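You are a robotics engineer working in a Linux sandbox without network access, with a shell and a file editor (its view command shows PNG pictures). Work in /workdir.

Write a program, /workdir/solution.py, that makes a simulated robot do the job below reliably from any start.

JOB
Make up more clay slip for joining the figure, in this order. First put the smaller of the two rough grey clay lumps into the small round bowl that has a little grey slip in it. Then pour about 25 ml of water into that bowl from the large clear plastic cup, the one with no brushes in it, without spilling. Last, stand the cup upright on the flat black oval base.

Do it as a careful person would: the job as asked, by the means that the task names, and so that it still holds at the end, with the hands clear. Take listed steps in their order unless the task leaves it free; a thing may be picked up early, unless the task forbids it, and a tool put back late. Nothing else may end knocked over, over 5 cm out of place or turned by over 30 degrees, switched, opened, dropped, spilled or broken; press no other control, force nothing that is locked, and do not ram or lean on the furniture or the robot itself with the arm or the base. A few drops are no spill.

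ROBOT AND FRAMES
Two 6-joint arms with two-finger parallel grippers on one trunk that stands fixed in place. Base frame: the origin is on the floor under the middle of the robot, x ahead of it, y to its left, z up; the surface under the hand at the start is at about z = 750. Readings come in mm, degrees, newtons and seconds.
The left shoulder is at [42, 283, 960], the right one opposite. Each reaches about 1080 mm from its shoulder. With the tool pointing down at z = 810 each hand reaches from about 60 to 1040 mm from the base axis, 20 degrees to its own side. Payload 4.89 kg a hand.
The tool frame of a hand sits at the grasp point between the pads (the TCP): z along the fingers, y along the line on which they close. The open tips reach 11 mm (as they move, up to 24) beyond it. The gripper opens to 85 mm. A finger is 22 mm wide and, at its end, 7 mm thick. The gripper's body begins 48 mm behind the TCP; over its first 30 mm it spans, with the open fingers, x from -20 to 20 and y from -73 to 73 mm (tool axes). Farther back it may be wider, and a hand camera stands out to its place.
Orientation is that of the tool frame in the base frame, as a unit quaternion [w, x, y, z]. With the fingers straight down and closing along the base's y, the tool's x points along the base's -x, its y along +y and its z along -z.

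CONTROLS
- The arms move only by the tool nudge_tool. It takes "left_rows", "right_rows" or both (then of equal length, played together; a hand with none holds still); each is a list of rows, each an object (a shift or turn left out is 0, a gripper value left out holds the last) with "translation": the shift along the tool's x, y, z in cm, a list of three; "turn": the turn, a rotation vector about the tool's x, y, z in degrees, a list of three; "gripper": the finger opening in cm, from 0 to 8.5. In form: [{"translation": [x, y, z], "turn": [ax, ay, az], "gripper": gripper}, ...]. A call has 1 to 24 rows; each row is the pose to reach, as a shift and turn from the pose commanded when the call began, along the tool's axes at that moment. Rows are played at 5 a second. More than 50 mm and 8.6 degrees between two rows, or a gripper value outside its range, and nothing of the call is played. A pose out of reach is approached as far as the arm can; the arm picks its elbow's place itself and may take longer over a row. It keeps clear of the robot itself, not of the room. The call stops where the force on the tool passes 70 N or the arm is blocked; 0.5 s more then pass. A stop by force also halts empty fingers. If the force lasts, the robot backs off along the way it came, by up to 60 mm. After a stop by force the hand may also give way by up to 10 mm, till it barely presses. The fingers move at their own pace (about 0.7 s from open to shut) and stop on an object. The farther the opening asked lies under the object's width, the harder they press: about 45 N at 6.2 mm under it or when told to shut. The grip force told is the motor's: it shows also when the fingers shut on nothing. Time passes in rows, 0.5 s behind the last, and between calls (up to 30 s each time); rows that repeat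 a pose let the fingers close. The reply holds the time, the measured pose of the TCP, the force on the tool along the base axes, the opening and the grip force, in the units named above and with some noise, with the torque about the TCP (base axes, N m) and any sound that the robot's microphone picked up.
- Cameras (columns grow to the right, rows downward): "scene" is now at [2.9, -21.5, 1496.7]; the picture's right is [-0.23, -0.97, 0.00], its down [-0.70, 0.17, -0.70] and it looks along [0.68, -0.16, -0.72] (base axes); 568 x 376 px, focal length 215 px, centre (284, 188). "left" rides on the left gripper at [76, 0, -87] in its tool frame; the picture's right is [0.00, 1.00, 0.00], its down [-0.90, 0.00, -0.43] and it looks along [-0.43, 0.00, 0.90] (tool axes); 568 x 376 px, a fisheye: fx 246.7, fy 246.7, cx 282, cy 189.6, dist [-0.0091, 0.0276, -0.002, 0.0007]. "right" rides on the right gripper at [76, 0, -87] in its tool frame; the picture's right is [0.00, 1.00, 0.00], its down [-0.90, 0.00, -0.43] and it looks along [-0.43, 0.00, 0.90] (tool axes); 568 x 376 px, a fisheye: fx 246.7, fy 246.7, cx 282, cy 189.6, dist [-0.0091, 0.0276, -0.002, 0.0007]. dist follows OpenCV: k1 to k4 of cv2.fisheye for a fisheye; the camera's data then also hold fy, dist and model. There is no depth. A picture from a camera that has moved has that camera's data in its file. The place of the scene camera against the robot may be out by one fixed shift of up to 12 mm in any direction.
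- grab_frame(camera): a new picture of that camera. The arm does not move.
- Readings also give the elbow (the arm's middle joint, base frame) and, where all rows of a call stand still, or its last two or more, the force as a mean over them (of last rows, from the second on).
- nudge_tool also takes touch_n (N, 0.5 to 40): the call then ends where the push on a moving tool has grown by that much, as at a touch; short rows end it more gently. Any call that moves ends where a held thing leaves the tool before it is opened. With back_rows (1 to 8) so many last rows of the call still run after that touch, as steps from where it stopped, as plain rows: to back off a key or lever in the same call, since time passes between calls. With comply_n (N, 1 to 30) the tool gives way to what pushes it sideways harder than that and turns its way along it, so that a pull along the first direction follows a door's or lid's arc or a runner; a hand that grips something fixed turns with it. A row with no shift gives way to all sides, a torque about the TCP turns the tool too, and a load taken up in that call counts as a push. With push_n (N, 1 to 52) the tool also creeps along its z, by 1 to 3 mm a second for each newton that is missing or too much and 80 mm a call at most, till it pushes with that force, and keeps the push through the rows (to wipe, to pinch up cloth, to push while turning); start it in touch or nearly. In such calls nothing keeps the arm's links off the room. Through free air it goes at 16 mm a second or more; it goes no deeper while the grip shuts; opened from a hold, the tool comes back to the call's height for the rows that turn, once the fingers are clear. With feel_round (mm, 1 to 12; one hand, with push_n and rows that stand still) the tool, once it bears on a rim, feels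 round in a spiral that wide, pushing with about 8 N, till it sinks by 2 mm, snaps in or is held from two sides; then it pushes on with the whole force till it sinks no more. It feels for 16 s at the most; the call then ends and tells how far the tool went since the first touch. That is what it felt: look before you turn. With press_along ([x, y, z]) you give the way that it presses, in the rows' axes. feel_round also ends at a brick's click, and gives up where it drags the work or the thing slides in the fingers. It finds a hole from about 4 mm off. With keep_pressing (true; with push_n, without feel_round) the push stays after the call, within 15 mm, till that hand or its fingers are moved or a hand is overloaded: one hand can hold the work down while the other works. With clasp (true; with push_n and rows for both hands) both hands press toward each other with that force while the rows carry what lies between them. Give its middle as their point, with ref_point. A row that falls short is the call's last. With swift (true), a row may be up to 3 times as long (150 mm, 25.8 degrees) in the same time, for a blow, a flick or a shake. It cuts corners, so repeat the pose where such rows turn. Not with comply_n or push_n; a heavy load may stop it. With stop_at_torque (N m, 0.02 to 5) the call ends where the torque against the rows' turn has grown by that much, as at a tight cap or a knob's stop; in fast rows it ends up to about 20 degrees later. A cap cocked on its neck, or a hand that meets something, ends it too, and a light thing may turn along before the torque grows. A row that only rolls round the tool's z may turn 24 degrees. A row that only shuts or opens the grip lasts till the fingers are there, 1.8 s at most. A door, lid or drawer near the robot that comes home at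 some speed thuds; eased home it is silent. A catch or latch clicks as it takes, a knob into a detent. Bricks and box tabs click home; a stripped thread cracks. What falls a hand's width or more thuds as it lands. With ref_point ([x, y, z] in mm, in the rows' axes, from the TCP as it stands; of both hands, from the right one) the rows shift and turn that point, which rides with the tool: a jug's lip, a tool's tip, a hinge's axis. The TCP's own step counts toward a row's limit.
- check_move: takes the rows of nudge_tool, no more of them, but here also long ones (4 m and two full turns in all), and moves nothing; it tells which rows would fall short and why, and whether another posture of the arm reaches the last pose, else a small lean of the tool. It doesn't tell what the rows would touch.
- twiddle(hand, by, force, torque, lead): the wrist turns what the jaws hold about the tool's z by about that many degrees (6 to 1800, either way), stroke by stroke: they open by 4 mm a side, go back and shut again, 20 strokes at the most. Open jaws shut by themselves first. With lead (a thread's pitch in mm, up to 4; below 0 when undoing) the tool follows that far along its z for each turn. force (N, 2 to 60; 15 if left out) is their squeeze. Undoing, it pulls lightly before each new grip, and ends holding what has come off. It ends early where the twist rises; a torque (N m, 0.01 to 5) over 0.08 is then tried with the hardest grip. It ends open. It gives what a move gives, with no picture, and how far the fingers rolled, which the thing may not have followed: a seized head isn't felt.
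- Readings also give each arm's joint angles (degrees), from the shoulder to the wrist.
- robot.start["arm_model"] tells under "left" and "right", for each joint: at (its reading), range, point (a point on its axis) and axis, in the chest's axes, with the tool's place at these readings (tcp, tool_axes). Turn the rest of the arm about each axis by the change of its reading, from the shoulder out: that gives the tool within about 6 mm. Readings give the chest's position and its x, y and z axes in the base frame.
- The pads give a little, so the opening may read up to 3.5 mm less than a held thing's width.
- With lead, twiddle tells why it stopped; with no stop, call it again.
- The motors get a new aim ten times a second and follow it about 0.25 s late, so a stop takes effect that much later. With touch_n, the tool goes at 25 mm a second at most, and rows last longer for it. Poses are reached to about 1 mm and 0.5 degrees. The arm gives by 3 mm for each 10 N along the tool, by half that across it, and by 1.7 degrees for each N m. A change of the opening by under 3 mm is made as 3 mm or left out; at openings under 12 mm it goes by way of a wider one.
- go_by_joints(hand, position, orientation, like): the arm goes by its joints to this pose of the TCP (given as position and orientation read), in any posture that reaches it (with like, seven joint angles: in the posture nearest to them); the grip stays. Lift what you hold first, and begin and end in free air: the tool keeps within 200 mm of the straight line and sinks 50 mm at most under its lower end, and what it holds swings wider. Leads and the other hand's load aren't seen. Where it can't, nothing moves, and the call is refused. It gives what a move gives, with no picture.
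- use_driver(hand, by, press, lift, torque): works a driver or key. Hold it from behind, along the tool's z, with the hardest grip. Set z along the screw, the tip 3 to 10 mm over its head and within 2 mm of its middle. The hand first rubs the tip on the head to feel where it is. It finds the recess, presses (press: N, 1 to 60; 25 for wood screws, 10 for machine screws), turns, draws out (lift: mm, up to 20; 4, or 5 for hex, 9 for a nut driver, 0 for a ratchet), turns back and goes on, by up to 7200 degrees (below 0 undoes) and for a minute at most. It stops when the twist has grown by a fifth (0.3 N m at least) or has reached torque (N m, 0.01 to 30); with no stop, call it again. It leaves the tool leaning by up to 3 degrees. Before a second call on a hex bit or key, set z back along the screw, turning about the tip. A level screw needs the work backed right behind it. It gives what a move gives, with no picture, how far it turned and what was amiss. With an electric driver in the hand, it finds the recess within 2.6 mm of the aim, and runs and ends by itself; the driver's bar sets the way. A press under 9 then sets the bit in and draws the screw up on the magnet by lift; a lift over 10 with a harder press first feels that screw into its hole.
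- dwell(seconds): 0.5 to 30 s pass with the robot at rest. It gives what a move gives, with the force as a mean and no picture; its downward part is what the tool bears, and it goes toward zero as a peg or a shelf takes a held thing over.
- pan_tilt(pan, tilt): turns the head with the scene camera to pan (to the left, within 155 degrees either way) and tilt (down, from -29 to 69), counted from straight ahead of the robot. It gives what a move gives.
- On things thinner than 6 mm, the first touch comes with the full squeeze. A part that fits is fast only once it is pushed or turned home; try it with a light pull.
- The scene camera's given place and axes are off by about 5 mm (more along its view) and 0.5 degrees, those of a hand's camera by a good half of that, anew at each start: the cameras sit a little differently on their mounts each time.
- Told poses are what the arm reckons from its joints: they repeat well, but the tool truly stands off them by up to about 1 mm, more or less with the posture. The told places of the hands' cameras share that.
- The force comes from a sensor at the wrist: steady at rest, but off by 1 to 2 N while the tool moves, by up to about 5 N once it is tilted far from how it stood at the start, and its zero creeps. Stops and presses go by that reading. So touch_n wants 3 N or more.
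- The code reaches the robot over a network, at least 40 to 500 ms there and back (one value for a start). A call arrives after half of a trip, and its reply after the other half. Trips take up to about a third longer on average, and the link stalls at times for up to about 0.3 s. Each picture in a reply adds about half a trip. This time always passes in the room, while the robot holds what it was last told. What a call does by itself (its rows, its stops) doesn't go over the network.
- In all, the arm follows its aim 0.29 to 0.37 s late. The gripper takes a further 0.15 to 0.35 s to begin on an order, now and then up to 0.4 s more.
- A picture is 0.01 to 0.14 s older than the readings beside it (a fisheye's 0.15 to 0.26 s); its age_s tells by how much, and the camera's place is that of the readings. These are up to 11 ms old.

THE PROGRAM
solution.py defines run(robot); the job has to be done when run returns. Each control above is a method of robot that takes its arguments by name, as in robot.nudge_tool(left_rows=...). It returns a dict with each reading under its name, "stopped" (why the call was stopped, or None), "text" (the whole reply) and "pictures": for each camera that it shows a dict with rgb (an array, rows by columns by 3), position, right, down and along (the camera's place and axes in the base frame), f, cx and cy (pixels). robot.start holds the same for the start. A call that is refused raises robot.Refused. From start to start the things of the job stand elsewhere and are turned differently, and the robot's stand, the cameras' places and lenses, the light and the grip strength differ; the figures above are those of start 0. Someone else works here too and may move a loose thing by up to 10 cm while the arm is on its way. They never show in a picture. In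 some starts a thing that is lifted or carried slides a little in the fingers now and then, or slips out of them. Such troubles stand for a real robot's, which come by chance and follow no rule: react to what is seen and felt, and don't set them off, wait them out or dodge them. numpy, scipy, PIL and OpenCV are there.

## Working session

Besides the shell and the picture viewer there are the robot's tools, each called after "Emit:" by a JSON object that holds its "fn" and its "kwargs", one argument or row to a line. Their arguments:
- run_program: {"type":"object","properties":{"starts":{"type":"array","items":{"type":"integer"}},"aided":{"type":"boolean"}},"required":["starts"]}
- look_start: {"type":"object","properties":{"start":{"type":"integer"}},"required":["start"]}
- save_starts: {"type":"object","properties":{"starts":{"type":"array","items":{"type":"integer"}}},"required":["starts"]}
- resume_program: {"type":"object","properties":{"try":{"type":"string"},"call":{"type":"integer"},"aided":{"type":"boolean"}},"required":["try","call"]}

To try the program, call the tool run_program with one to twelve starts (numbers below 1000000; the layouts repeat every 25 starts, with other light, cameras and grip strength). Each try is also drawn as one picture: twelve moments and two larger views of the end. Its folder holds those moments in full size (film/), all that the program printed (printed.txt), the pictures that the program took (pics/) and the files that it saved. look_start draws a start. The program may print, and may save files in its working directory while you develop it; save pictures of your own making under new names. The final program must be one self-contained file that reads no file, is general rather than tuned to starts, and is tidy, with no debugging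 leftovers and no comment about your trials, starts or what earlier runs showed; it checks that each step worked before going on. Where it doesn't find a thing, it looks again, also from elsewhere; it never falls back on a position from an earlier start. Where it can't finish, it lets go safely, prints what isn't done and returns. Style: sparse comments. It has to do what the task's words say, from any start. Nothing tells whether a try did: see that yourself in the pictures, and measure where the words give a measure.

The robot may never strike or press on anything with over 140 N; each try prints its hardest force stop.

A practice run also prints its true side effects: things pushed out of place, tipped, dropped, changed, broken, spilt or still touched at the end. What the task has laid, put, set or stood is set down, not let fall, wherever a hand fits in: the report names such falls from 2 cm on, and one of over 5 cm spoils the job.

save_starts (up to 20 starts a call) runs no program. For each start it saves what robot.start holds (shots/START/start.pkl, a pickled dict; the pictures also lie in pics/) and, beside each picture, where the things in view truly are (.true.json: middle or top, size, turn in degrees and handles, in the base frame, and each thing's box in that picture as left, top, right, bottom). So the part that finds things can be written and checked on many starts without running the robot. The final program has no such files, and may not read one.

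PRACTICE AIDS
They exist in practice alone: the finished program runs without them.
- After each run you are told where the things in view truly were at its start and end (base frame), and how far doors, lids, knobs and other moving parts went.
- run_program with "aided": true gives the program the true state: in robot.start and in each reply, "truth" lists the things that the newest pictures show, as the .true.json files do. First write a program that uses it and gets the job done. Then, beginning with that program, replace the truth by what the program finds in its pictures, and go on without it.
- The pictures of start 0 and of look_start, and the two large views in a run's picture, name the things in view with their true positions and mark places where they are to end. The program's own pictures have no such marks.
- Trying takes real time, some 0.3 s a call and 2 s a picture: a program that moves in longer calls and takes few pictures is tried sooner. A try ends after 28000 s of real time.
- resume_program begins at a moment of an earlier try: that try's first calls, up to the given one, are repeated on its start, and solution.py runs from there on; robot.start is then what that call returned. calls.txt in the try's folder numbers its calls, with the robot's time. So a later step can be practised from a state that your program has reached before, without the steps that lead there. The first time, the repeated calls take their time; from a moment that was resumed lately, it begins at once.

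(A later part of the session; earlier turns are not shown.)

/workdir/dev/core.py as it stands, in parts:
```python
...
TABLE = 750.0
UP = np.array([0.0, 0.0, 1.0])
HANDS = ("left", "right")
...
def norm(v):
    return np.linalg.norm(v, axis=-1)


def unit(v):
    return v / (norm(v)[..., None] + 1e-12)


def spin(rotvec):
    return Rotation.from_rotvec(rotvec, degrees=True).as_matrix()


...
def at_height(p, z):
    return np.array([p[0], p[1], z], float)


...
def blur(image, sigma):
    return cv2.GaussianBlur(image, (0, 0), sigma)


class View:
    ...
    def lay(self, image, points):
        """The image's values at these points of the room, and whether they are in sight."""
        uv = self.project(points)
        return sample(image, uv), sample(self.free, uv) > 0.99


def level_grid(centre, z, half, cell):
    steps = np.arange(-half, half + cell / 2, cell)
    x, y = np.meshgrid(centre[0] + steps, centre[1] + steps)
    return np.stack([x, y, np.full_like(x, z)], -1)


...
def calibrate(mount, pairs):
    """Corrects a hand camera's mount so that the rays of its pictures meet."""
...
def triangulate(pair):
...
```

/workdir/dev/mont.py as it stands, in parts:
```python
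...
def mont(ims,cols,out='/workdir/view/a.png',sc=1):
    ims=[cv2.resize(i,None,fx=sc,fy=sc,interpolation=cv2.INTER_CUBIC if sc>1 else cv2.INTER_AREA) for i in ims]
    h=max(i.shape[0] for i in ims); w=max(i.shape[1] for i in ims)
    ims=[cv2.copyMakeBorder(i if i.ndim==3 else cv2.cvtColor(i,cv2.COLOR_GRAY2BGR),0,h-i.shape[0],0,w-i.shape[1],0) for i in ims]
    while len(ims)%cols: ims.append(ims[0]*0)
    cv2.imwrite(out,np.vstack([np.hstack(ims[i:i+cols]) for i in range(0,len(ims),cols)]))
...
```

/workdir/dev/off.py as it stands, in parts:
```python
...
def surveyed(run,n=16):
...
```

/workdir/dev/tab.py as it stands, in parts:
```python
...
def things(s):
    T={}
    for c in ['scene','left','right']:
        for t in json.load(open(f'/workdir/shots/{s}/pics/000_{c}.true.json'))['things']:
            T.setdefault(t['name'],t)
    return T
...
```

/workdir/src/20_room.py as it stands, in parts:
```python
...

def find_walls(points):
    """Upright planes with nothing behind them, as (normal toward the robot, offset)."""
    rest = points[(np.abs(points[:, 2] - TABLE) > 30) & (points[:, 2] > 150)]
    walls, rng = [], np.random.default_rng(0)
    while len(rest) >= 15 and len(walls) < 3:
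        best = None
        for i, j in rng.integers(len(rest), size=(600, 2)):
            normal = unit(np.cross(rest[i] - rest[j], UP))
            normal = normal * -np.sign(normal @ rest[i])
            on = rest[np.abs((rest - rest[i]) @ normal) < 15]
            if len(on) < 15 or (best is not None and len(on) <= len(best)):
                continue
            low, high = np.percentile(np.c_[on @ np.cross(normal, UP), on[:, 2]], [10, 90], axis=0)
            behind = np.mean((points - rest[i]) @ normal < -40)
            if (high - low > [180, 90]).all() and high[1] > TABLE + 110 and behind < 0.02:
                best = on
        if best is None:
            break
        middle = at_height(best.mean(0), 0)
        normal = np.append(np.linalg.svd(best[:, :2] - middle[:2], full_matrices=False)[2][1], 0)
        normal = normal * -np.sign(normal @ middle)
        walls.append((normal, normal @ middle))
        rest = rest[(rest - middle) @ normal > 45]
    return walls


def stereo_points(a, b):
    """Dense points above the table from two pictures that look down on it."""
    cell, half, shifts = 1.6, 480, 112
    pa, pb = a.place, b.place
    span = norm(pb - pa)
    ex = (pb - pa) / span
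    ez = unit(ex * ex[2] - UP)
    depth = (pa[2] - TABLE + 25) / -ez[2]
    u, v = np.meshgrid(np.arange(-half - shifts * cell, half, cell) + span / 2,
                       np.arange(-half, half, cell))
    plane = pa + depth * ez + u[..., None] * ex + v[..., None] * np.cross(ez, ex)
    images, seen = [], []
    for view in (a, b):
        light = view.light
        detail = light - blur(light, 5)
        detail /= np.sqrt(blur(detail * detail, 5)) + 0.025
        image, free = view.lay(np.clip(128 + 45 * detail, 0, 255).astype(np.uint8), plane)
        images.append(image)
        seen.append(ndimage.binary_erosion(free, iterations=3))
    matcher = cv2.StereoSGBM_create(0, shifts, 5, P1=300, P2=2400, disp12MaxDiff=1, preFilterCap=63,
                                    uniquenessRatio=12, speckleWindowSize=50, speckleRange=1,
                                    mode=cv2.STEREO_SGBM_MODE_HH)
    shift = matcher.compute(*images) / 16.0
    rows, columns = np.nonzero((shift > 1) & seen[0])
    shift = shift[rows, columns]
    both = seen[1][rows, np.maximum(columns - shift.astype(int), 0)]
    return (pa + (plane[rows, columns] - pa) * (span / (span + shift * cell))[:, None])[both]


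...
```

```bash
cd /workdir && cat src/30_arm.py src/40_find.py src/50_job.py
```

```text
# ---------------------------------------------------------------- the arms

def tip_reach(width):
    return np.interp(width, [0, 20, 40, 55, 70, 85], [24.5, 24.1, 22.4, 19.7, 16.4, 11.0])


def hand_balls(width):
    """Balls (x, y, z, radius) that cover the hand, in the tool's axes."""
    tip, half = tip_reach(width), width / 2
    finger = [(6, half + 3, tip - 6, 7), (-6, half + 3, tip - 6, 7), (0, half + 5, tip - 20, 13),
              (0, half + 11, tip - 38, 17), (0, 23 + 0.8 * half, tip - 56, 22),
              (0, 27 + 0.6 * half, -68, 24), (0, 16, -74, 29)]
    body = [(0, 0, -105, 40), (0, 0, -135, 41), (82, 0, -100, 24), (54, 0, -114, 15)]
    return np.array(finger + [(x, -y, z, r) for x, y, z, r in finger] + body, float)


class Arm:
    """Kinematics of one arm. The left one is worked out as the mirror image of the right."""
    UPPER, FORE, SIDE, WRIST, TOOL = 425.0, 392.0, 134.0, 100.0, 242.0

    def __init__(self, model, hand, chest):
        self.mirror = np.array([1.0, 1.0 if hand == "right" else -1.0, 1.0])
        self.base = np.array(model["point"][0]) + chest
        self.low, self.high = np.array(model["range"])[[0, 1, 3, 4, 5, 6]].T

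    def solve(self, P, R, flipped):
        """Joint angles for these poses; a flipped wrist rides above a level hand."""
        w = (P - self.base - self.TOOL * R[..., 2]) * self.mirror
        q1 = np.arctan2(w[:, 1], w[:, 0]) - np.arcsin(np.minimum(self.SIDE / norm(w[:, :2]), 1))
        c, s = np.cos(q1), np.sin(q1)
        (wu, _, wz), (zu, zv, zz), (xu, xv, xz) = (
            (c * v[:, 0] + s * v[:, 1], c * v[:, 1] - s * v[:, 0], v[:, 2])
            for v in (w, R[..., 2] * self.mirror, R[..., 0] * self.mirror))
        sign = -1.0 if flipped else 1.0
        q5 = sign * np.arccos(np.clip(zv, -1, 1))
        a = np.arctan2(-sign * zu, -sign * zz)
        u, z = wu - self.WRIST * np.cos(a), wz + self.WRIST * np.sin(a)
        bend = (u * u + z * z - self.UPPER ** 2 - self.FORE ** 2) / (2 * self.UPPER * self.FORE)
        q3 = np.arccos(np.clip(bend, -1, 1))
        q2 = np.arctan2(u, z) - np.arctan2(self.FORE * np.sin(q3), self.UPPER + self.FORE * np.cos(q3))
        q4 = (q2 + q3 - a + 1.33) % (2 * np.pi) - 1.33
        q6 = np.arctan2(np.sin(q5) * xv + np.cos(q5) * (np.sin(a) * xu + np.cos(a) * xz),
                        np.sin(a) * xz - np.cos(a) * xu)
        return np.degrees(np.stack([q1, q2, q3, q4, q5, q6], -1))

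    def slack(self, Q):
        """Degrees left to the nearest joint limit or singular posture."""
        limits = np.minimum(Q - self.low, self.high - Q).min(-1)
        return np.min([limits - 4, Q[:, 2] - 16, 72 - np.abs(np.abs(Q[:, 4]) - 90)], 0)

    def balls(self, Q, tool):
        """Centres (pose, ball, 3) and radii of balls that cover the arm and the tool's balls."""
        q1, q2, q3, q4, q5, q6 = np.radians(Q).T[..., None]
        out, side = heading(Q[:, 0]), heading(Q[:, 0] + 90)
        a = q2 + q3 - q4
        elbow = self.UPPER * (np.sin(q2) * out + np.cos(q2) * UP)
        wrist = elbow + self.FORE * (np.sin(q2 + q3) * out + np.cos(q2 + q3) * UP)
        e, g = np.cos(a) * out - np.sin(a) * UP, np.sin(a) * out + np.cos(a) * UP
        z = np.cos(q5) * side - np.sin(q5) * g
        x = np.sin(q6) * (np.sin(q5) * side + np.cos(q5) * g) - np.cos(q6) * e
        knee = wrist + self.SIDE * side
        hub = knee + self.WRIST * e
        links = [(0 * out - 130 * UP, 0 * out, 66, 3), (70 * side, 145 * side, 66, 2),
                 (138 * side, elbow + 138 * side, 58, 8), (elbow + 160 * side, elbow + 15 * side, 63, 4),
                 (elbow + 7 * side, wrist + 7 * side, 46, 9), (wrist - 14 * side, knee, 44, 5),
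                 (knee - 16 * e, hub, 43, 4), (hub - 16 * z, hub + 80 * z, 43, 4)]
        centres = np.stack([p + t * (q - p) for p, q, _, n in links for t in np.linspace(0, 1, n)], 1)
        radii = np.array([r for _, _, r, n in links for _ in range(n)], float)
        x, z = x * self.mirror, z * self.mirror
        axes = np.stack([x, np.cross(z, x), z], 1)
        held = (hub * self.mirror + self.TOOL * z)[:, None] + tool[:, :3] @ axes
        return (np.concatenate([centres * self.mirror, held], 1) + self.base,
                np.concatenate([radii, tool[:, 3]]))

    def own_gap(self, centres, radii):
        """Clearance of the wrist and hand from the arm's own links and from the trunk."""
        def gap(a, b):
            d = norm(centres[:, a, None] - centres[:, None, b]) - radii[a, None] - radii[None, b]
            return d.min((1, 2))

        outer = centres[:, 26:] - at_height([15, 0], self.base[2] - 190)
        deck = norm(np.maximum(np.abs(outer) - [145, 560, 27], 0))
        mast = norm(outer[..., :2] + [115, 0]) - 30
        return np.min([gap(slice(0, 13), slice(29, None)), gap(slice(17, 28), slice(39, None)),
                       (np.minimum(deck, mast) - radii[26:]).min(1)], 0)


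class Rig:
    """Moves the arms clear of the room and of each other, and takes pictures."""

    def __init__(self, robot):
        self.robot, self.state, self.room = robot, robot.start, Room()
        chest = np.array(self.state["chest position"])
        self.arms = {h: Arm(robot.start["arm_model"][h], h, chest) for h in HANDS}
        self.mounts = {camera: np.zeros(6) for camera in HANDS + ("scene",)}
        self.load = {h: np.zeros((0, 4)) for h in HANDS}

    def pose(self, hand):
        w, x, y, z = self.state[hand + "_orientation"]
        return np.array(self.state[hand + "_position"]), Rotation.from_quat([x, y, z, w]).as_matrix()

    def joints(self, hand):
        return np.array(self.state[hand + "_joint angles"])[[0, 1, 3, 4, 5, 6]]

    def flipped(self, hand):
        return self.joints(hand)[4] < 0

    def width(self, hand):
        return self.state[hand + "_gripper_width"]

    def tool(self, hand):
        return np.vstack([hand_balls(self.width(hand)), self.load[hand]])

    def body(self, hand):
        centres, radii = self.arms[hand].balls(self.joints(hand)[None], self.tool(hand))
        return centres[0], radii

    def view(self, camera, picture):
        balls = [self.arms[h].balls(self.joints(h)[None], hand_balls(self.width(h))) for h in HANDS]
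        blockers = np.vstack([c[0] for c, _ in balls]), np.concatenate([r for _, r in balls])
        return View(picture, self.mounts[camera], blockers)

    def look(self, camera):
        return self.view(camera, self.robot.grab_frame(camera=camera)["pictures"][camera])

    def gaps(self, hand, Q, tool=None):
        """The least clearance (mm) at each of these postures."""
        arm = self.arms[hand]
        centres, radii = arm.balls(Q, self.tool(hand) if tool is None else tool)
        room = (self.room.clearance(centres[:, 7:]) - radii[7:]).min(1)
        return np.minimum(room, arm.own_gap(centres, radii))

    def margins(self, hand, P, R, flipped, tool=None):
        """The clearance along a path; below zero also where the arm cannot follow it."""
        Q = self.arms[hand].solve(P, R, flipped)
        slack = self.arms[hand].slack(Q)
        slack[1:][np.abs(np.diff(Q, axis=0)).max(1) > 90] = -99
        return np.minimum(self.gaps(hand, Q, tool), np.where(slack < 0, slack - 50, 15 + 2 * slack))

    def distance(self, hand, Q, others):
        """The least gap between this arm, in any of these postures, and other balls."""
        centres, radii = self.arms[hand].balls(Q, self.tool(hand))
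        tree = cKDTree(np.reshape(others[0], (-1, 3)))
        far, index = tree.query(centres, k=6)
        return (far - others[1][index % len(others[1])] - radii[:, None]).min()

    def play(self, hand, P, R, width=None, settle=1, **options):
        """Plays these poses as rows. Returns why the arm stopped early, or None."""
        poses = list(zip(P, R)) + [(P[-1], R[-1])] * settle
        for first in range(0, len(poses), 24):
            p0, r0 = self.pose(hand)
            rows = [{"translation": ((p - p0) @ r0 / 10).tolist(),
                     "turn": Rotation.from_matrix(r0.T @ r).as_rotvec(degrees=True).tolist()}
                    for p, r in poses[first:first + 24]]
            if width is not None:
                rows[0]["gripper"] = float(width) / 10
            self.state = self.robot.nudge_tool(**{hand + "_rows": rows}, **options)
            if self.state["stopped"]:
                return self.state["stopped"]
        return None

    def slide(self, hand, p, r=None, step=12.0, turn=3.0, **options):
        """A short straight move that has been checked beforehand."""
        now = self.pose(hand)
        P, R = path_through([now, (p, now[1] if r is None else r)], step, turn)
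        return self.play(hand, P[1:], R[1:], **options)

    def grip(self, hand, width):
        p, r = self.pose(hand)
        self.play(hand, [p], [r], width, settle=4)

    def wait(self, seconds):
        self.state = self.robot.dwell(seconds=seconds)

    def route(self, hand, p, r):
        """Poses that lead to (p, r) in the present wrist posture, or None."""
        p0, r0 = self.pose(hand)
        base, flipped = self.arms[hand].base, self.flipped(hand)
        half_turn = spin(Rotation.from_matrix(r @ r0.T).as_rotvec(degrees=True) / 2) @ r0
        middle = (p0 + p) / 2
        outward = unit(at_height(middle - base, 0))
        routes = [[]]
        for z in (0, TABLE + 170, TABLE + 230, TABLE + 330):
            z = max(z, p0[2], p[2])
            up, over = (at_height(p0, z), r0), (at_height(p, z), r)
            routes.append([up, over])
            routes += [[up, (at_height(middle + outward * shift, z), turned), over]
                       for turned in (half_turn, spin(UP * 180) @ half_turn) for shift in (0, -120, 120)]
        best, most = None, 0
        for via in routes:
            poses = [(p0, r0)] + via + [(p, r)]
            P, R = path_through(poses, 15)
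            margins = self.margins(hand, P, R, flipped)
            # Close quarters are accepted only near the two ends.
            need = np.min([np.full(len(P), 25.0), margins[0] - 3 + 0.15 * norm(P - p0),
                           margins[-1] - 3 + 0.15 * norm(P - p)], 0)
            if margins[-1] > -3 and (margins >= need).all():
                return poses
            if margins[1:].min() > most:
                best, most = poses, margins[1:].min()
        return best

    def make_way(self, hand, Q):
        """Draws the other arm back if it is near where this one is going."""
        other = HANDS[1 - HANDS.index(hand)]
        arm = self.arms[other]
        swept = self.arms[hand].balls(Q, self.tool(hand))
        if self.distance(other, self.joints(other)[None], swept) > 45:
            return
        for angle, reach, z in itertools.product((22, 5, -15, -35, -60), (420, 330), (330, 430)):
            direction = heading(angle) * arm.mirror
            p, r = at_height(arm.base + reach * direction, TABLE + z), downward(bearing(direction))
            if self.flipped(other):
                r = pointing(bearing(direction), 60)
            if self.distance(other, arm.solve(p[None], r[None], self.flipped(other)), swept) < 60:
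                continue
            poses = self.route(other, p, r)
            if poses is not None:
                P, R = path_through(poses, 35, 7)
                if self.distance(other, arm.solve(P, R, self.flipped(other)), self.body(hand)) > 15:
                    self.run_path(other, P, R)
                    return
        raise Halt("the arms are in each other's way")

    def run_path(self, hand, P, R):
        stopped = self.play(hand, P[1:], R[1:])
        if stopped or norm(self.pose(hand)[0] - P[-1]) > 8:
            raise Halt(f"the {hand} arm did not get through: {stopped}")

    def turn_wrist(self, hand, p, r, flipped):
        """Changes the wrist's posture by joints, high above (p, r)."""
        arm = self.arms[hand]
        here, axes = self.pose(hand)
        if here[2] < TABLE + 270:
            self.travel(hand, at_height(here, TABLE + 290), axes)
        for back, z in itertools.product((0, 0.2, 0.4), (290, 370)):
            goal = at_height(p + back * (arm.base - p), max(p[2], TABLE + z))
            q = arm.solve(goal[None], r[None], flipped)
            Q = np.linspace(self.joints(hand), q[0], 30)
            if arm.slack(q)[0] > 0 and self.gaps(hand, Q).min() > 20:
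                self.make_way(hand, Q)
                try:
                    self.state = self.robot.go_by_joints(
                        hand=hand, position=goal.tolist(), like=np.insert(q[0], 2, 0).tolist(),
                        orientation=np.roll(Rotation.from_matrix(r).as_quat(), 1).tolist())
                except self.robot.Refused:
                    continue
                if self.flipped(hand) == flipped and not self.state["stopped"]:
                    return
        raise Halt(f"the {hand} wrist could not be turned over")

    def travel(self, hand, p, r, flipped=None, step=35.0, turn=7.0):
        if flipped is not None and flipped != self.flipped(hand):
            self.turn_wrist(hand, p, r, flipped)
        poses = self.route(hand, p, r)
        if poses is None:
            raise Halt(f"no clear way for the {hand} arm")
        P, R = path_through(poses, step, turn)
        self.make_way(hand, self.arms[hand].solve(P, R, self.flipped(hand)))
        self.run_path(hand, P, R)


# ---------------------------------------------------------------- finding things

PLATE_RADIUS, PLATE_TOP = 139.0, TABLE + 54


def disc(radius, size):
    return (norm(np.indices((2 * size + 1,) * 2).transpose(1, 2, 0) - size) <= radius).astype(np.float32)


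def find_turntable(views):
    """The middle of the big white plate on dark ground, or None."""
    cell = 8.0
    grid = level_grid([250, 0], PLATE_TOP, 1300, cell)
    inside = disc((PLATE_RADIUS - 14) / cell, 23)
    around = disc((PLATE_RADIUS + 42) / cell, 23) - disc((PLATE_RADIUS + 14) / cell, 23)
    total, weight = 0, 0
    for view in views:
        least = view.rgb.min(2)
        white = np.clip((least / np.percentile(least[view.free > 0], 98) - 0.45) / 0.3, 0, 1)
        white, seen = view.lay(white.astype(np.float32), grid)
        seen = (seen & (norm(grid - view.place) < 1500)).astype(np.float32)
        shares = [cv2.filter2D(seen, -1, k / k.sum()) for k in (inside, around)]
        means = [cv2.filter2D(white * seen, -1, k / k.sum()) / (share + 1e-3)
                 for k, share in zip((inside, around), shares)]
        trust = np.clip(np.minimum(*shares) - 0.4, 0, 1)
        total, weight = total + trust * (means[0] - means[1]), weight + trust
    score = total / (weight + 0.1)
    best = np.unravel_index(score.argmax(), score.shape)
    return grid[best] if score[best] > 0.5 else None


# ---------------------------------------------------------------- the job

class Job:
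    def __init__(self, robot):
        self.rig = Rig(robot)
        self.room = self.rig.room
        self.views = {camera: [self.rig.view(camera, picture)]
                      for camera, picture in robot.start["pictures"].items()}
        self.pairs = {hand: [] for hand in HANDS}

    def add_view(self, hand):
        """Takes a survey picture, and with it brings the walls up to date."""
        view = self.rig.look(hand)
        self.pairs[hand] += [match_features(old, view) for old in self.views[hand]
                             if 50 < norm(old.place - view.place) < 270]
        self.views[hand].append(view)
        points = [triangulate(pair) for h in HANDS for pair in self.pairs[h]]
        self.room.walls = find_walls(np.vstack(points + [np.zeros((0, 3))]))

    def hover(self, spot, z, azimuth, hands=HANDS):
        """Brings a hand's camera over this spot, or as near as it gets. Returns the hand."""
        rig, r = self.rig, downward(azimuth)
        hands = sorted(hands, key=lambda h: norm(rig.arms[h].base - spot))
        for back, hand in itertools.product((0, 50, 100, 160, 230), hands):
            p = at_height(spot + back * unit(rig.arms[hand].base - spot), z) - r @ CAMERA
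            if rig.margins(hand, p[None], r[None], False)[0] > 25:
                rig.travel(hand, p, r, False)
                return hand
        return None

    def survey(self):
        rig = self.rig
        self.plate = find_turntable([v for views in self.views.values() for v in views])
        for hand in HANDS:
            p, r = rig.pose(hand)
            rig.travel(hand, at_height(p + [-80, 0, 0], max(p[2], TABLE + 300)), r)
            self.add_view(hand)
        outward = unit(at_height(self.plate, 0))
        stations = [(10, -40), (30, -170), (110, -290), (160, -150), (170, -10), (300, -70), (290, -210)]
        for side in (1, -1):
            across = side * np.cross(UP, outward)
            hands = [min(HANDS, key=lambda h: norm(rig.arms[h].base - self.plate - 160 * across))]
            for i, (aside, ahead) in enumerate(stations):
                hand = self.hover(self.plate + aside * across + ahead * outward, TABLE + 380,
                                  bearing(outward) + (35 if i % 2 else -35), hands)
                if hand:
                    self.add_view(hand)
```

```bash
cd /workdir && cat dev/build.sh dev/rec.py dev/off.py dev/e6.py dev/t2.py dev/mont.py dev/tab.py
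```

```text
#!/bin/bash
cd /workdir; cat src/*.py > dev/core.py; cat dev/core.py "$@" > solution.py; python3 -m py_compile solution.py
import pickle as _pk, time as _time
np.set_printoptions(precision=2,suppress=True,linewidth=160)
class Rec:
    def __init__(s,r):
        s._r=r; s.start=r.start; s.Refused=r.Refused; s.last=r.start; s.n=0; s.tag=''
        _pk.dump(dict(r.start),open('start.pkl','wb'))
    def __getattr__(s,name):
        f=getattr(s._r,name)
        def g(**k):
            o=f(**k)
            if name=='grab_frame':
                s.n+=1
                import sys
                fr=sys._getframe(2); tag=fr.f_code.co_name+'-'+fr.f_back.f_code.co_name
                _pk.dump(dict(camera=k['camera'],pic=o['pictures'][k['camera']],state={a:b for a,b in s.last.items() if a not in('pictures','arm_model')},truth=o.get('truth')),open(f'v{s.n:03d}_{k["camera"][0]}_{tag}.pkl'.replace('<','').replace('>',''),'wb'))
            elif name!='check_move':
                s.last=o
                if o.get('stopped') and 'as much as was asked' not in o['stopped']: print('STOP',o['time'],o['stopped'])
            return o
        return g
import sys; sys.path.insert(0,'/workdir/dev')
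from core import *; import pickle,glob,time,os
from mont import mont
np.set_printoptions(precision=2,suppress=True,linewidth=170)
class Fake: pass
def job(run):
    f=Fake(); f.start=pickle.load(open(f'/workdir/runs/{run}/start.pkl','rb')); return Job(f)
def recs(run,pat='*'):
    return [dict(pickle.load(open(p,'rb')),name=os.path.basename(p)[:-4]) for p in sorted(glob.glob(f'/workdir/runs/{run}/v[0-9]*.pkl')) if __import__('fnmatch').fnmatch(os.path.basename(p)[:-4],pat)]
def view(j,r):
    j.rig.state=r['state']; return j.rig.view(r['camera'],r['pic'])
def surveyed(run,n=16):
    j=job(run); j.truth={}
    j.plate=find_turntable([v[0] for v in j.views.values()])
    for r in recs(run,'*add_view*')[:n]:
        v=view(j,r); h=r['camera']
        j.pairs[h]+=[match_features(o,v) for o in j.views[h] if 50<norm(o.place-v.place)<270]
        j.views[h].append(v)
        for t in r['truth'] or []: j.truth.setdefault(t['name'],np.array(t['centre']))
    return j
def hmap(j):
    H=j.room.heights
    im=cv2.applyColorMap(np.clip((H-TABLE)*1.5,0,255).astype(np.uint8),cv2.COLORMAP_TURBO)
    return im[::-1,::-1]
def run(robot):
    j=Job(Rec(robot)); t=_time.time()
    j.survey(); print(j.plate,j.room.walls,_time.time()-t)
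from off import *
ims=[];ims2=[]
for s in (0,1,11,14):
    j=surveyed(f'009_start{s}')
    for h in HANDS:
        t=time.time()
        if not j.pairs[h]: continue
        e0=np.median(np.abs(np.concatenate([ray_miss(p) for p in j.pairs[h]])))
        calibrate(j.rig.mounts[h],j.pairs[h])
        e=np.concatenate([ray_miss(p) for p in j.pairs[h]])
        P=np.vstack([triangulate(p) for p in j.pairs[h]])
        print(s,h,len(j.pairs[h]),len(e),j.rig.mounts[h],round(e0,3),np.median(abs(e)).round(3),'table',np.median(P[abs(P[:,2]-750)<8,2]).round(1) if len(P) else 0,round(time.time()-t,1))
    P=np.vstack([triangulate(p) for h in HANDS for p in j.pairs[h]])
    im=np.zeros((400,400,3),np.uint8)
    for p in P:
        if abs(p[2]-750)>30: cv2.circle(im,(int(200-(p[1]-j.plate[1])/5),int(150-(p[0]-j.plate[0])/5)),1,(255,128,0) if p[2]<750 else (0,255,0) if p[2]<880 else (0,0,255),-1)
    ims.append(im)
    t=time.time()
    cl=[stereo_points(a,b) for h in HANDS for a,b in itertools.combinations(j.views[h][2:],2) if 90<norm(a.place-b.place)<200]
    j.room.build(j.plate,cl); print(len(cl),time.time()-t)
    ims2.append(cv2.resize(hmap(j)[50:250,:],None,fx=2.7,fy=2.7,interpolation=cv2.INTER_NEAREST))
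mont(ims,4); mont(ims2,2,'/workdir/view/b.png')
import sys,glob,pickle,cv2,numpy as np
def load(f):
    return pickle.load(open(f,'rb'))['pic']['rgb'][:,:,::-1].copy() if f.endswith('pkl') else cv2.imread(f)
def mont(ims,cols,out='/workdir/view/a.png',sc=1):
    ims=[cv2.resize(i,None,fx=sc,fy=sc,interpolation=cv2.INTER_CUBIC if sc>1 else cv2.INTER_AREA) for i in ims]
    h=max(i.shape[0] for i in ims); w=max(i.shape[1] for i in ims)
    ims=[cv2.copyMakeBorder(i if i.ndim==3 else cv2.cvtColor(i,cv2.COLOR_GRAY2BGR),0,h-i.shape[0],0,w-i.shape[1],0) for i in ims]
    while len(ims)%cols: ims.append(ims[0]*0)
    cv2.imwrite(out,np.vstack([np.hstack(ims[i:i+cols]) for i in range(0,len(ims),cols)]))
if __name__=='__main__':
    mont([load(f) for f in sys.argv[3:]],int(sys.argv[1]),sc=float(sys.argv[2]))
import json,pickle,numpy as np
def things(s):
    T={}
    for c in ['scene','left','right']:
        for t in json.load(open(f'/workdir/shots/{s}/pics/000_{c}.true.json'))['things']:
            T.setdefault(t['name'],t)
    return T
if __name__=='__main__':
  names=set()
  for s in range(25):
    T=things(s); names|=set(T)
    d=pickle.load(open(f'/workdir/shots/{s}/start.pkl','rb'))
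    def g(n):
        t=T.get(n)
        if not t: return '-'
        return str([int(x) for x in t['centre']])+str([int(x) for x in t.get('size',[])])+str(t.get('yaw',t.get('top_z','')))
    print(s,'S',g('small clay lump'),'B',g('big clay lump'),'bowl',g('slip bowl'),'cup',g('clear water cup'),'base',g('black oval base'),'spray',g('small spray bottle'),'tt',g('turntable plate'),'tub',g('clay-crusted tub'))
    print('    ',d['left_position'],d['right_position'],d['head pan, tilt'],d['chest position'],d['pictures']['scene']['f'],d['pictures']['left']['f'])
  print(names)
```

```bash
cd /workdir && ls runs runs/009_start0 runs/005_start2 && python3 dev/mont.py 2 1.4 start0/pics/000_scene.png runs/009_start0/v005*.pkl runs/009_start0/v006*.pkl runs/009_start0/v014*.pkl && python3 -c "
import sys; sys.path.insert(0,'dev')
from tab import *
for n,t in things(0).items(): print(n,{k:v for k,v in t.items() if k not in('name','box')})
"
```

```text
runs:
003_start2
004_start2
005_start2
006_start2
007_start2
008_start2
009_start0
009_start1
009_start11
009_start14

runs/005_start2:
a3.pkl
a4.pkl
a5.pkl
calls.txt
film
film.png
l0.pkl
l1.pkl
p60_0.pkl
p60_1.pkl
p62_0.pkl
p62_1.pkl
p64_0.pkl
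p64_1.pkl
p66_0.pkl
p66_1.pkl
p68_0.pkl
p68_1.pkl
p70_0.pkl
p70_1.pkl
p72_0.pkl
p72_1.pkl
p74_0.pkl
p74_1.pkl
p76_0.pkl
p76_1.pkl
pics
printed.txt
q60_0.pkl
q60_1.pkl
q62_0.pkl
q62_1.pkl
q64_0.pkl
q64_1.pkl
q66_0.pkl
q66_1.pkl
q68_0.pkl
q68_1.pkl
q70_0.pkl
q70_1.pkl
q72_0.pkl
q72_1.pkl
q74_0.pkl
q74_1.pkl
q76_0.pkl
q76_1.pkl
solution.py
u0.pkl
u1.pkl
w0.pkl
w1.pkl
w2.pkl

runs/009_start0:
calls.txt
film
film.png
pics
printed.txt
solution.py
start.pkl
v001_l_add_view-survey.pkl
v002_r_add_view-survey.pkl
v003_l_add_view-survey.pkl
v004_l_add_view-survey.pkl
v005_l_add_view-survey.pkl
v006_l_add_view-survey.pkl
v007_l_add_view-survey.pkl
v008_l_add_view-survey.pkl
v009_l_add_view-survey.pkl
v010_r_add_view-survey.pkl
v011_r_add_view-survey.pkl
v012_r_add_view-survey.pkl
v013_r_add_view-survey.pkl
v014_r_add_view-survey.pkl
v015_r_add_view-survey.pkl
v016_r_add_view-survey.pkl
small clay lump {'centre': [732.0, 72.0, 820.0], 'corners': [[756.0, 70.0, 824.0], [727.0, 103.0, 818.0], [708.0, 70.0, 815.0], [738.0, 45.0, 821.0]], 'top_z': 835.0}
slip bowl {'centre': [693.0, 276.0, 770.0], 'size': [86.0, 86.0, 41.0], 'yaw': -90.0, 'tilt': 0, 'foot_top_z': [750.0, 791.0]}
clear water cup {'centre': [880.0, -148.0, 804.0], 'size': [93.0, 91.0, 109.0], 'yaw': -142.0, 'tilt': 0, 'foot_top_z': [750.0, 859.0]}
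black oval base {'centre': [499.0, -181.0, 754.0], 'size': [90.0, 106.0, 9.0], 'yaw': -27.0, 'tilt': 0, 'foot_top_z': [750.0, 759.0]}
spray button {'centre': [735.0, -141.0, 876.0], 'handles': [[735.0, -141.0, 884.0]], 'moves': 'slides', 'axis': [0.0, 0.0, -1.0], 'now': -0.0, 'shut_open': [0.0, 6.0]}
cream plastic smoother {'centre': [672.0, 340.0, 751.0], 'size': [53.0, 18.0, 3.0], 'yaw': -6.0, 'tilt': 0, 'foot_top_z': [750.0, 753.0]}
clay-crusted tub {'centre': [700.0, 426.0, 812.0], 'size': [109.0, 109.0, 123.0], 'yaw': -50.0, 'tilt': 0, 'foot_top_z': [750.0, 873.0]}
small spray bottle {'centre': [735.0, -141.0, 807.0], 'size': [36.0, 36.0, 114.0], 'yaw': -90.0, 'tilt': 0, 'foot_top_z': [750.0, 864.0]}
small split ring {'centre': [713.0, -358.0, 799.0], 'size': [23.0, 23.0, 2.0], 'yaw': -90.0, 'tilt': 0, 'foot_top_z': [798.0, 800.0]}
big clay lump {'centre': [802.0, 157.0, 821.0], 'corners': [[846.0, 134.0, 822.0], [791.0, 192.0, 816.0], [761.0, 168.0, 820.0], [810.0, 121.0, 821.0]], 'top_z': 839.0}
clay rabbit charm {'centre': [749.0, -328.0, 809.0], 'size': [70.0, 37.0, 20.0], 'yaw': -118.0, 'tilt': 3, 'foot_top_z': [797.0, 820.0]}
turntable plate {'centre': [786.0, 115.0, 804.0], 'handles': [[647.0, 115.0, 804.0]], 'moves': 'turns', 'axis': [0.0, 0.0, 1.0], 'pivot': [786.0, 115.0, 750.0], 'now': -0.0, 'shut_open': [0.0, 360.0]}
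blue paint tube {'centre': [748.0, 322.0, 761.0], 'size': [132.0, 38.0, 28.0], 'yaw': -36.0, 'tilt': 4, 'foot_top_z': [742.0, 779.0]}
grey wooden stick {'centre': [775.0, 272.0, 754.0], 'size': [62.0, 8.0, 8.0], 'yaw': -26.0, 'tilt': 1, 'foot_top_z': [749.0, 758.0]}
paint-stained tissue {'centre': [738.0, -228.0, 751.0], 'corners': [[838.0, -220.0, 751.0], [804.0, -152.0, 751.0], [638.0, -237.0, 750.0], [673.0, -305.0, 751.0]], 'top_z': 751.0, 'own_corners': [[638.0, -237.0, 750.0], [673.0, -305.0, 751.0], [838.0, -220.0, 751.0], [804.0, -152.0, 751.0]], 'lies_open': 1.0}
grey tissue {'centre': [752.0, -243.0, 750.0], 'corners': [[861.0, -213.0, 750.0], [806.0, -144.0, 750.0], [643.0, -273.0, 750.0], [697.0, -342.0, 750.0]], 'top_z': 750.0, 'own_corners': [[643.0, -273.0, 750.0], [697.0, -342.0, 750.0], [861.0, -213.0, 750.0], [806.0, -144.0, 750.0]], 'lies_open': 1.0}
```

View /workdir/view/a.png

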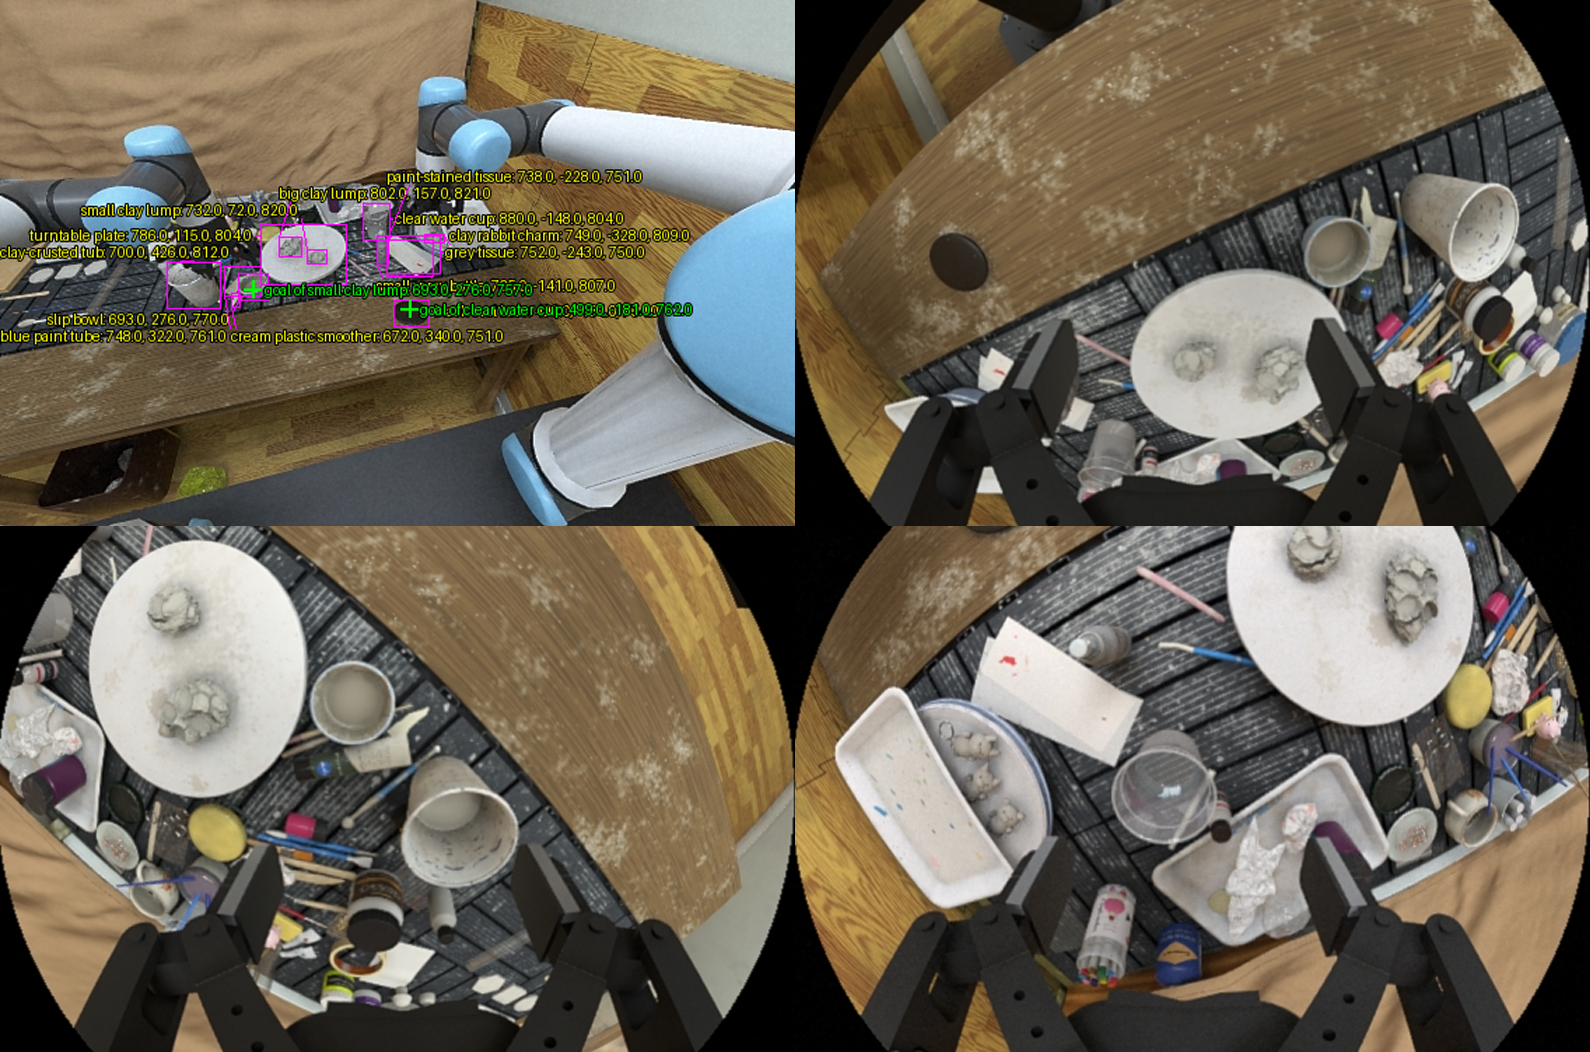

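```bash
cd /workdir && cat > dev/t3.py <<'E'
from off import *
ims=[]
for s in (0,1,11,14):
    j=surveyed(f'009_start{s}')
    for h in HANDS: calibrate(j.rig.mounts[h],j.pairs[h])
    P=np.vstack([triangulate(p) for h in HANDS for p in j.pairs[h]])
    pickle.dump((P,j.plate),open(f'/tmp/P{s}.pkl','wb'))
    a=np.radians(-45 if s==11 else 0); Rm=spin(UP*np.degrees(-a))
    Q=(P-at_height(j.plate,0))@Rm.T+[786,115,0]
    w=Q[(Q[:,1]<-540)]
    _,i=np.unique(np.round(w/20),axis=0,return_index=True); w=w[i]
    print(s,len(w)); print(w[np.argsort(w[:,0])].round(0).astype(int).tolist())
E
cd dev && ./build.sh && python3 t3.py
```

```text
0 51
[[285, -591, 785], [307, -586, 783], [338, -590, 777], [344, -568, 749], [354, -591, 788], [369, -618, 773], [385, -592, 787], [385, -589, 790], [430, -594, 871], [430, -591, 873], [437, -590, 835], [441, -596, 869], [451, -592, 894], [452, -591, 782], [453, -590, 834], [462, -590, 831], [462, -594, 828], [465, -558, 747], [477, -583, 866], [487, -593, 860], [495, -596, 835], [506, -592, 857], [528, -589, 857], [570, -594, 763], [574, -607, 749], [605, -554, 742], [614, -594, 989], [615, -551, 750], [616, -551, 746], [618, -592, 995], [618, -578, 829], [618, -593, 926], [619, -592, 887], [622, -592, 900], [622, -590, 934], [622, -592, 833], [628, -595, 970], [629, -589, 1005], [633, -594, 964], [633, -594, 978], [649, -591, 866], [652, -596, 862], [695, -591, 979], [703, -594, 1003], [723, -599, 877], [724, -548, 820], [725, -551, 819], [728, -552, 810], [735, -559, 816], [736, -548, 821], [788, -594, 914]]
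1 42
[[370, -582, 748], [452, -591, 836], [459, -589, 779], [465, -591, 783], [467, -587, 837], [479, -556, 749], [479, -555, 750], [491, -591, 863], [492, -586, 867], [508, -587, 791], [528, -587, 866], [540, -587, 864], [607, -550, 775], [607, -588, 790], [616, -550, 747], [631, -588, 827], [631, -590, 826], [631, -589, 922], [632, -588, 842], [632, -591, 840], [634, -546, 837], [635, -546, 747], [635, -589, 894], [643, -555, 751], [645, -588, 859], [645, -591, 891], [645, -591, 857], [646, -590, 880], [664, -587, 870], [733, -584, 885], [739, -542, 834], [740, -554, 817], [749, -549, 827], [750, -549, 814], [754, -567, 804], [800, -589, 917], [800, -592, 892], [801, -592, 915], [805, -587, 956], [808, -592, 953], [832, -588, 946], [839, -601, 939]]
11 79
[[-489, -559, 1], [-469, -553, 9], [-392, -559, 0], [-372, -569, 199], [-353, -588, 49], [-262, -559, 5], [-225, -578, 486], [-185, -577, 211], [-163, -558, -9], [-69, -583, 566], [-57, -571, 575], [4, -572, 171], [15, -585, 625], [20, -577, 550], [22, -573, 605], [24, -572, 635], [24, -571, 227], [27, -576, 582], [28, -564, 558], [31, -567, 558], [31, -569, 587], [34, -571, 347], [64, -579, 568], [68, -573, 572], [70, -569, 575], [74, -572, 587], [78, -574, 494], [83, -555, 598], [101, -573, 786], [157, -569, 837], [176, -578, 761], [180, -583, 745], [186, -574, 771], [195, -571, 780], [213, -570, 867], [216, -575, 765], [224, -572, 866], [241, -575, 642], [245, -574, 831], [261, -579, 739], [264, -580, 783], [273, -579, 767], [277, -574, 893], [281, -562, 850], [283, -567, 800], [283, -578, 845], [283, -575, 722], [288, -575, 782], [289, -571, 860], [291, -569, 860], [293, -569, 894], [305, -568, 884], [320, -562, 851], [321, -574, 718], [322, -573, 769], [327, -573, 857], [328, -568, 771], [331, -571, 841], [332, -572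, 881], [338, -579, 772], [362, -572, 786], [363, -566, 790], [386, -573, 787], [391, -569, 788], [391, -567, 790], [441, -574, 833], [447, -576, 772], [454, -575, 779], [481, -572, 860], [623, -570, 907], [623, -574, 837], [626, -579, 929], [731, -565, 818], [866, -597, -578], [1162, -1094, 187], [1214, -553, 749], [1220, -570, 788], [1226, -570, 754], [1237, -558, 774]]
14 32
[[342, -588, 773], [350, -562, 747], [391, -583, 787], [434, -588, 871], [444, -583, 835], [458, -585, 781], [459, -583, 834], [470, -551, 746], [471, -549, 748], [477, -586, 864], [492, -589, 858], [574, -585, 764], [608, -543, 748], [611, -551, 747], [620, -541, 745], [624, -586, 926], [624, -587, 908], [638, -586, 935], [638, -587, 963], [642, -587, 973], [737, -541, 808], [739, -543, 820], [758, -592, 968], [770, -584, 961], [783, -566, 898], [784, -585, 948], [791, -584, 891], [792, -584, 914], [801, -587, 950], [824, -585, 952], [824, -586, 943], [976, -671, 739]]
```

```bash
cd /workdir && python3 - <<'E'
s=open('src/20_room.py').read()
a=s.index('def find_walls'); b=s.index('def stereo_points')
s=s[:a]+'''def find_walls(points):
    """Upright planes with nothing behind them, as (normal toward the robot, offset)."""
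    points = points[np.unique(np.round(points / 30), axis=0, return_index=True)[1]]
    rest = points[(np.abs(points[:, 2] - TABLE) > 20) & (points[:, 2] > 150)]
    walls, rng = [], np.random.default_rng(0)
    while len(rest) >= 12 and len(walls) < 3:
        a, b = rest[rng.integers(len(rest), size=(2, 2500))]
        normals = unit(np.cross(a - b, UP))
        normals *= -np.sign((normals * a).sum(1))[:, None]
        offsets = (normals * a).sum(1)
        near = np.abs(rest @ normals.T - offsets) < 8
        votes = near.sum(0) - 2 * (points @ normals.T - offsets < -25).sum(0)
        votes[(near & (rest[:, 2:] > TABLE + 100)).sum(0) < 4] = 0
        votes[norm((a - b)[:, :2]) < 150] = 0
        if votes.max() < 9:
            break
        on = rest[near[:, votes.argmax()]]
        middle = at_height(on.mean(0), 0)
        normal = np.append(np.linalg.svd(on[:, :2] - middle[:2], full_matrices=False)[2][1], 0)
        normal *= -np.sign(normal @ middle)
        walls.append((normal, normal @ middle))
        rest = rest[(rest - middle) @ normal > 45]
    return walls


'''+s[b:]
open('src/20_room.py','w').write(s)
E
cat > dev/t3.py <<'E'
from off import *
for s in (0,1,11,14):
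    j=surveyed(f'009_start{s}')
    for n in range(3,17,2):
        jj=[p for h in HANDS for p in j.pairs[h]]
        order=[v for v in j.views['left'][1:2]+j.views['right'][1:2]+j.views['left'][2:]+j.views['right'][2:]][:n]+[j.views[h][0] for h in HANDS]
        P=np.vstack([triangulate(p) for p in jj if any(p[1] is v for v in order)])
        t=time.time(); print(s,n,len(P),[(w[0][:2].round(2).tolist(),round(w[1])) for w in find_walls(P)],round(time.time()-t,2))
    for h in HANDS: calibrate(j.rig.mounts[h],j.pairs[h])
    P=np.vstack([triangulate(p) for h in HANDS for p in j.pairs[h]])
    print(s,'cal',find_walls(P))
E
cd dev && ./build.sh && python3 t3.py
```

```text
0 3 882 [([0.0, 1.0], -584)] 0.02
0 5 2209 [([0.0, 1.0], -584)] 0.02
0 7 3616 [([0.0, 1.0], -584)] 0.01
0 9 5376 [([0.0, 1.0], -584)] 0.06
0 11 5492 [([0.0, 1.0], -584)] 0.03
0 13 6968 [([0.01, 1.0], -583)] 0.05
0 15 8320 [([0.01, 1.0], -583)] 0.04
0 cal [(array([ 0.01,  1.  , -0.  ]), np.float64(-580.0185256141892))]
1 3 1050 [([-0.0, 1.0], -683)] 0.03
1 5 2695 [([-0.0, 1.0], -683)] 0.01
1 7 4538 [([0.02, 1.0], -670)] 0.02
1 9 6423 [([-0.0, 1.0], -683)] 0.03
1 11 6642 [([0.0, 1.0], -680)] 0.02
1 13 8499 [([0.0, 1.0], -682)] 0.02
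1 15 10530 [([-0.0, 1.0], -685)] 0.03
1 cal [(array([0., 1., 0.]), np.float64(-683.9187928709396))]
11 3 647 [] 0.0
11 5 1913 [] 0.0
11 7 3096 [] 0.01
11 9 4337 [] 0.01
11 11 6492 [] 0.01
11 13 8997 [] 0.01
11 15 10895 [([0.7, 0.71], -941)] 0.02
11 cal [(array([0.71, 0.71, 0.  ]), np.float64(-934.6817817295463))]
14 3 1078 [] 0.01
14 5 2710 [] 0.01
14 7 4618 [] 0.01
14 9 6984 [] 0.01
14 11 7199 [] 0.02
14 13 9072 [] 0.02
14 15 10585 [] 0.02
14 cal [(array([ 0.,  1., -0.]), np.float64(-632.448771955236))]
```

```bash
cd /workdir && cat > dev/t4.py <<'E'
from off import *
def ring_map(views,grid,radius,cell):
    size=int(radius/cell)+4
    d=np.indices((2*size+1,)*2)-size
    rr=np.hypot(*d); ring=np.exp(-0.5*((rr-radius/cell)/0.7)**2); ring/=ring.sum()
    ang=2*np.arctan2(d[0],d[1])
    total=weight=0
    for v in views:
        im,seen=v.lay(v.light,grid)
        im=blur(im,0.7)
        g=cv2.Sobel(im,-1,1,0)+1j*cv2.Sobel(im,-1,0,1)
        o=g*g/(np.abs(g)**2+0.3**2)*seen
        sc=cv2.filter2D(o.real.astype(np.float32),-1,ring*np.cos(ang))+cv2.filter2D(o.imag.astype(np.float32),-1,ring*np.sin(ang))
        sh=cv2.filter2D(seen.astype(np.float32),-1,ring)
        tr=(sh>0.6)*np.clip((700-norm(grid-v.place))/300,0,1)
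        total=total+tr*sc; weight=weight+tr*sh
    return total/(weight+0.5)
ims=[]
for s in (0,1,11,14):
    j=surveyed(f'009_start{s}')
    for h in HANDS: calibrate(j.rig.mounts[h],j.pairs[h])
    V=j.views['left']+j.views['right']
    for name,z,rad in (('slip bowl',790,42),('clear water cup',859,45.5)):
        t=time.time()
        grid=level_grid(j.plate,z,560,2.0)
        m=ring_map(V,grid,rad,2.0)
        pk=(m==ndimage.maximum_filter(m,15)); idx=np.argsort(-m[pk])[:4]
        print(s,name,j.truth[name],round(time.time()-t,1),[( (grid[pk][i]-j.truth[name])[:2].round().tolist(),round(float(m[pk][i]),2)) for i in idx])
        ims.append(np.clip(m*400,0,255).astype(np.uint8).T[::-1,::-1][100:450])
mont(ims,4,sc=0.7)
E
cd dev && python3 t4.py
```

```text
0 slip bowl [693. 276. 770.] 1.2 [([1.0, -2.0], 0.66), ([307.0, 266.0], 0.53), ([5.0, 146.0], 0.41), ([247.0, -26.0], 0.29)]
0 clear water cup [ 880. -148.  804.] 1.3 [([0.0, 2.0], 0.5), ([-182.0, 576.0], 0.39), ([162.0, 662.0], 0.27), ([-156.0, 736.0], 0.25)]
1 slip bowl [593. 176. 770.] 1.3 [([-1.0, -2.0], 0.61), ([299.0, 268.0], 0.49), ([3.0, 144.0], 0.39), ([453.0, -52.0], 0.28)]
1 clear water cup [ 780. -248.  804.] 1.3 [([-184.0, 572.0], 0.44), ([2.0, -2.0], 0.38), ([144.0, 688.0], 0.25), ([-152.0, 740.0], 0.25)]
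11 slip bowl [ 615. -719.  770.] 1.3 [([-3.0, 1.0], 0.64), ([403.0, -21.0], 0.55), ([105.0, 101.0], 0.38), ([153.0, -193.0], 0.32)]
11 clear water cup [  447. -1151.   804.] 1.3 [([-1.0, 1.0], 0.51), ([275.0, 535.0], 0.39), ([79.0, -131.0], 0.27), ([467.0, 585.0], 0.23)]
14 slip bowl [643. 226. 770.] 1.2 [([1.0, 0.0], 0.64), ([303.0, 268.0], 0.51), ([3.0, 148.0], 0.41), ([245.0, -24.0], 0.34)]
14 clear water cup [ 584. -214.  804.] 1.3 [([-2.0, 2.0], 0.49), ([64.0, 592.0], 0.43), ([138.0, 750.0], 0.32), ([418.0, 682.0], 0.28)]
```

```bash
cd /workdir && cat > dev/t5.py <<'E'
from off import *
ims=[]
for name,z in (('slip bowl',791),('clear water cup',859),('small clay lump',820)):
  for s in (0,14):
    j=surveyed(f'009_start{s}')
    for h in HANDS: calibrate(j.rig.mounts[h],j.pairs[h])
    V=j.views['left']+j.views['right']
    c=j.truth[name]; grid=level_grid(c,z,70,0.7)
    L=[]
    for v in sorted(V,key=lambda v:norm(v.place-c)):
        im,seen=v.lay(v.rgb,grid)
        if seen.mean()>0.9: L.append(im[...,::-1].astype(np.uint8))
    ims+=(L+[L[0]*0]*7)[:7]
mont(ims,7)
E
cd dev && python3 t5.py
```

```text
(no output)
```

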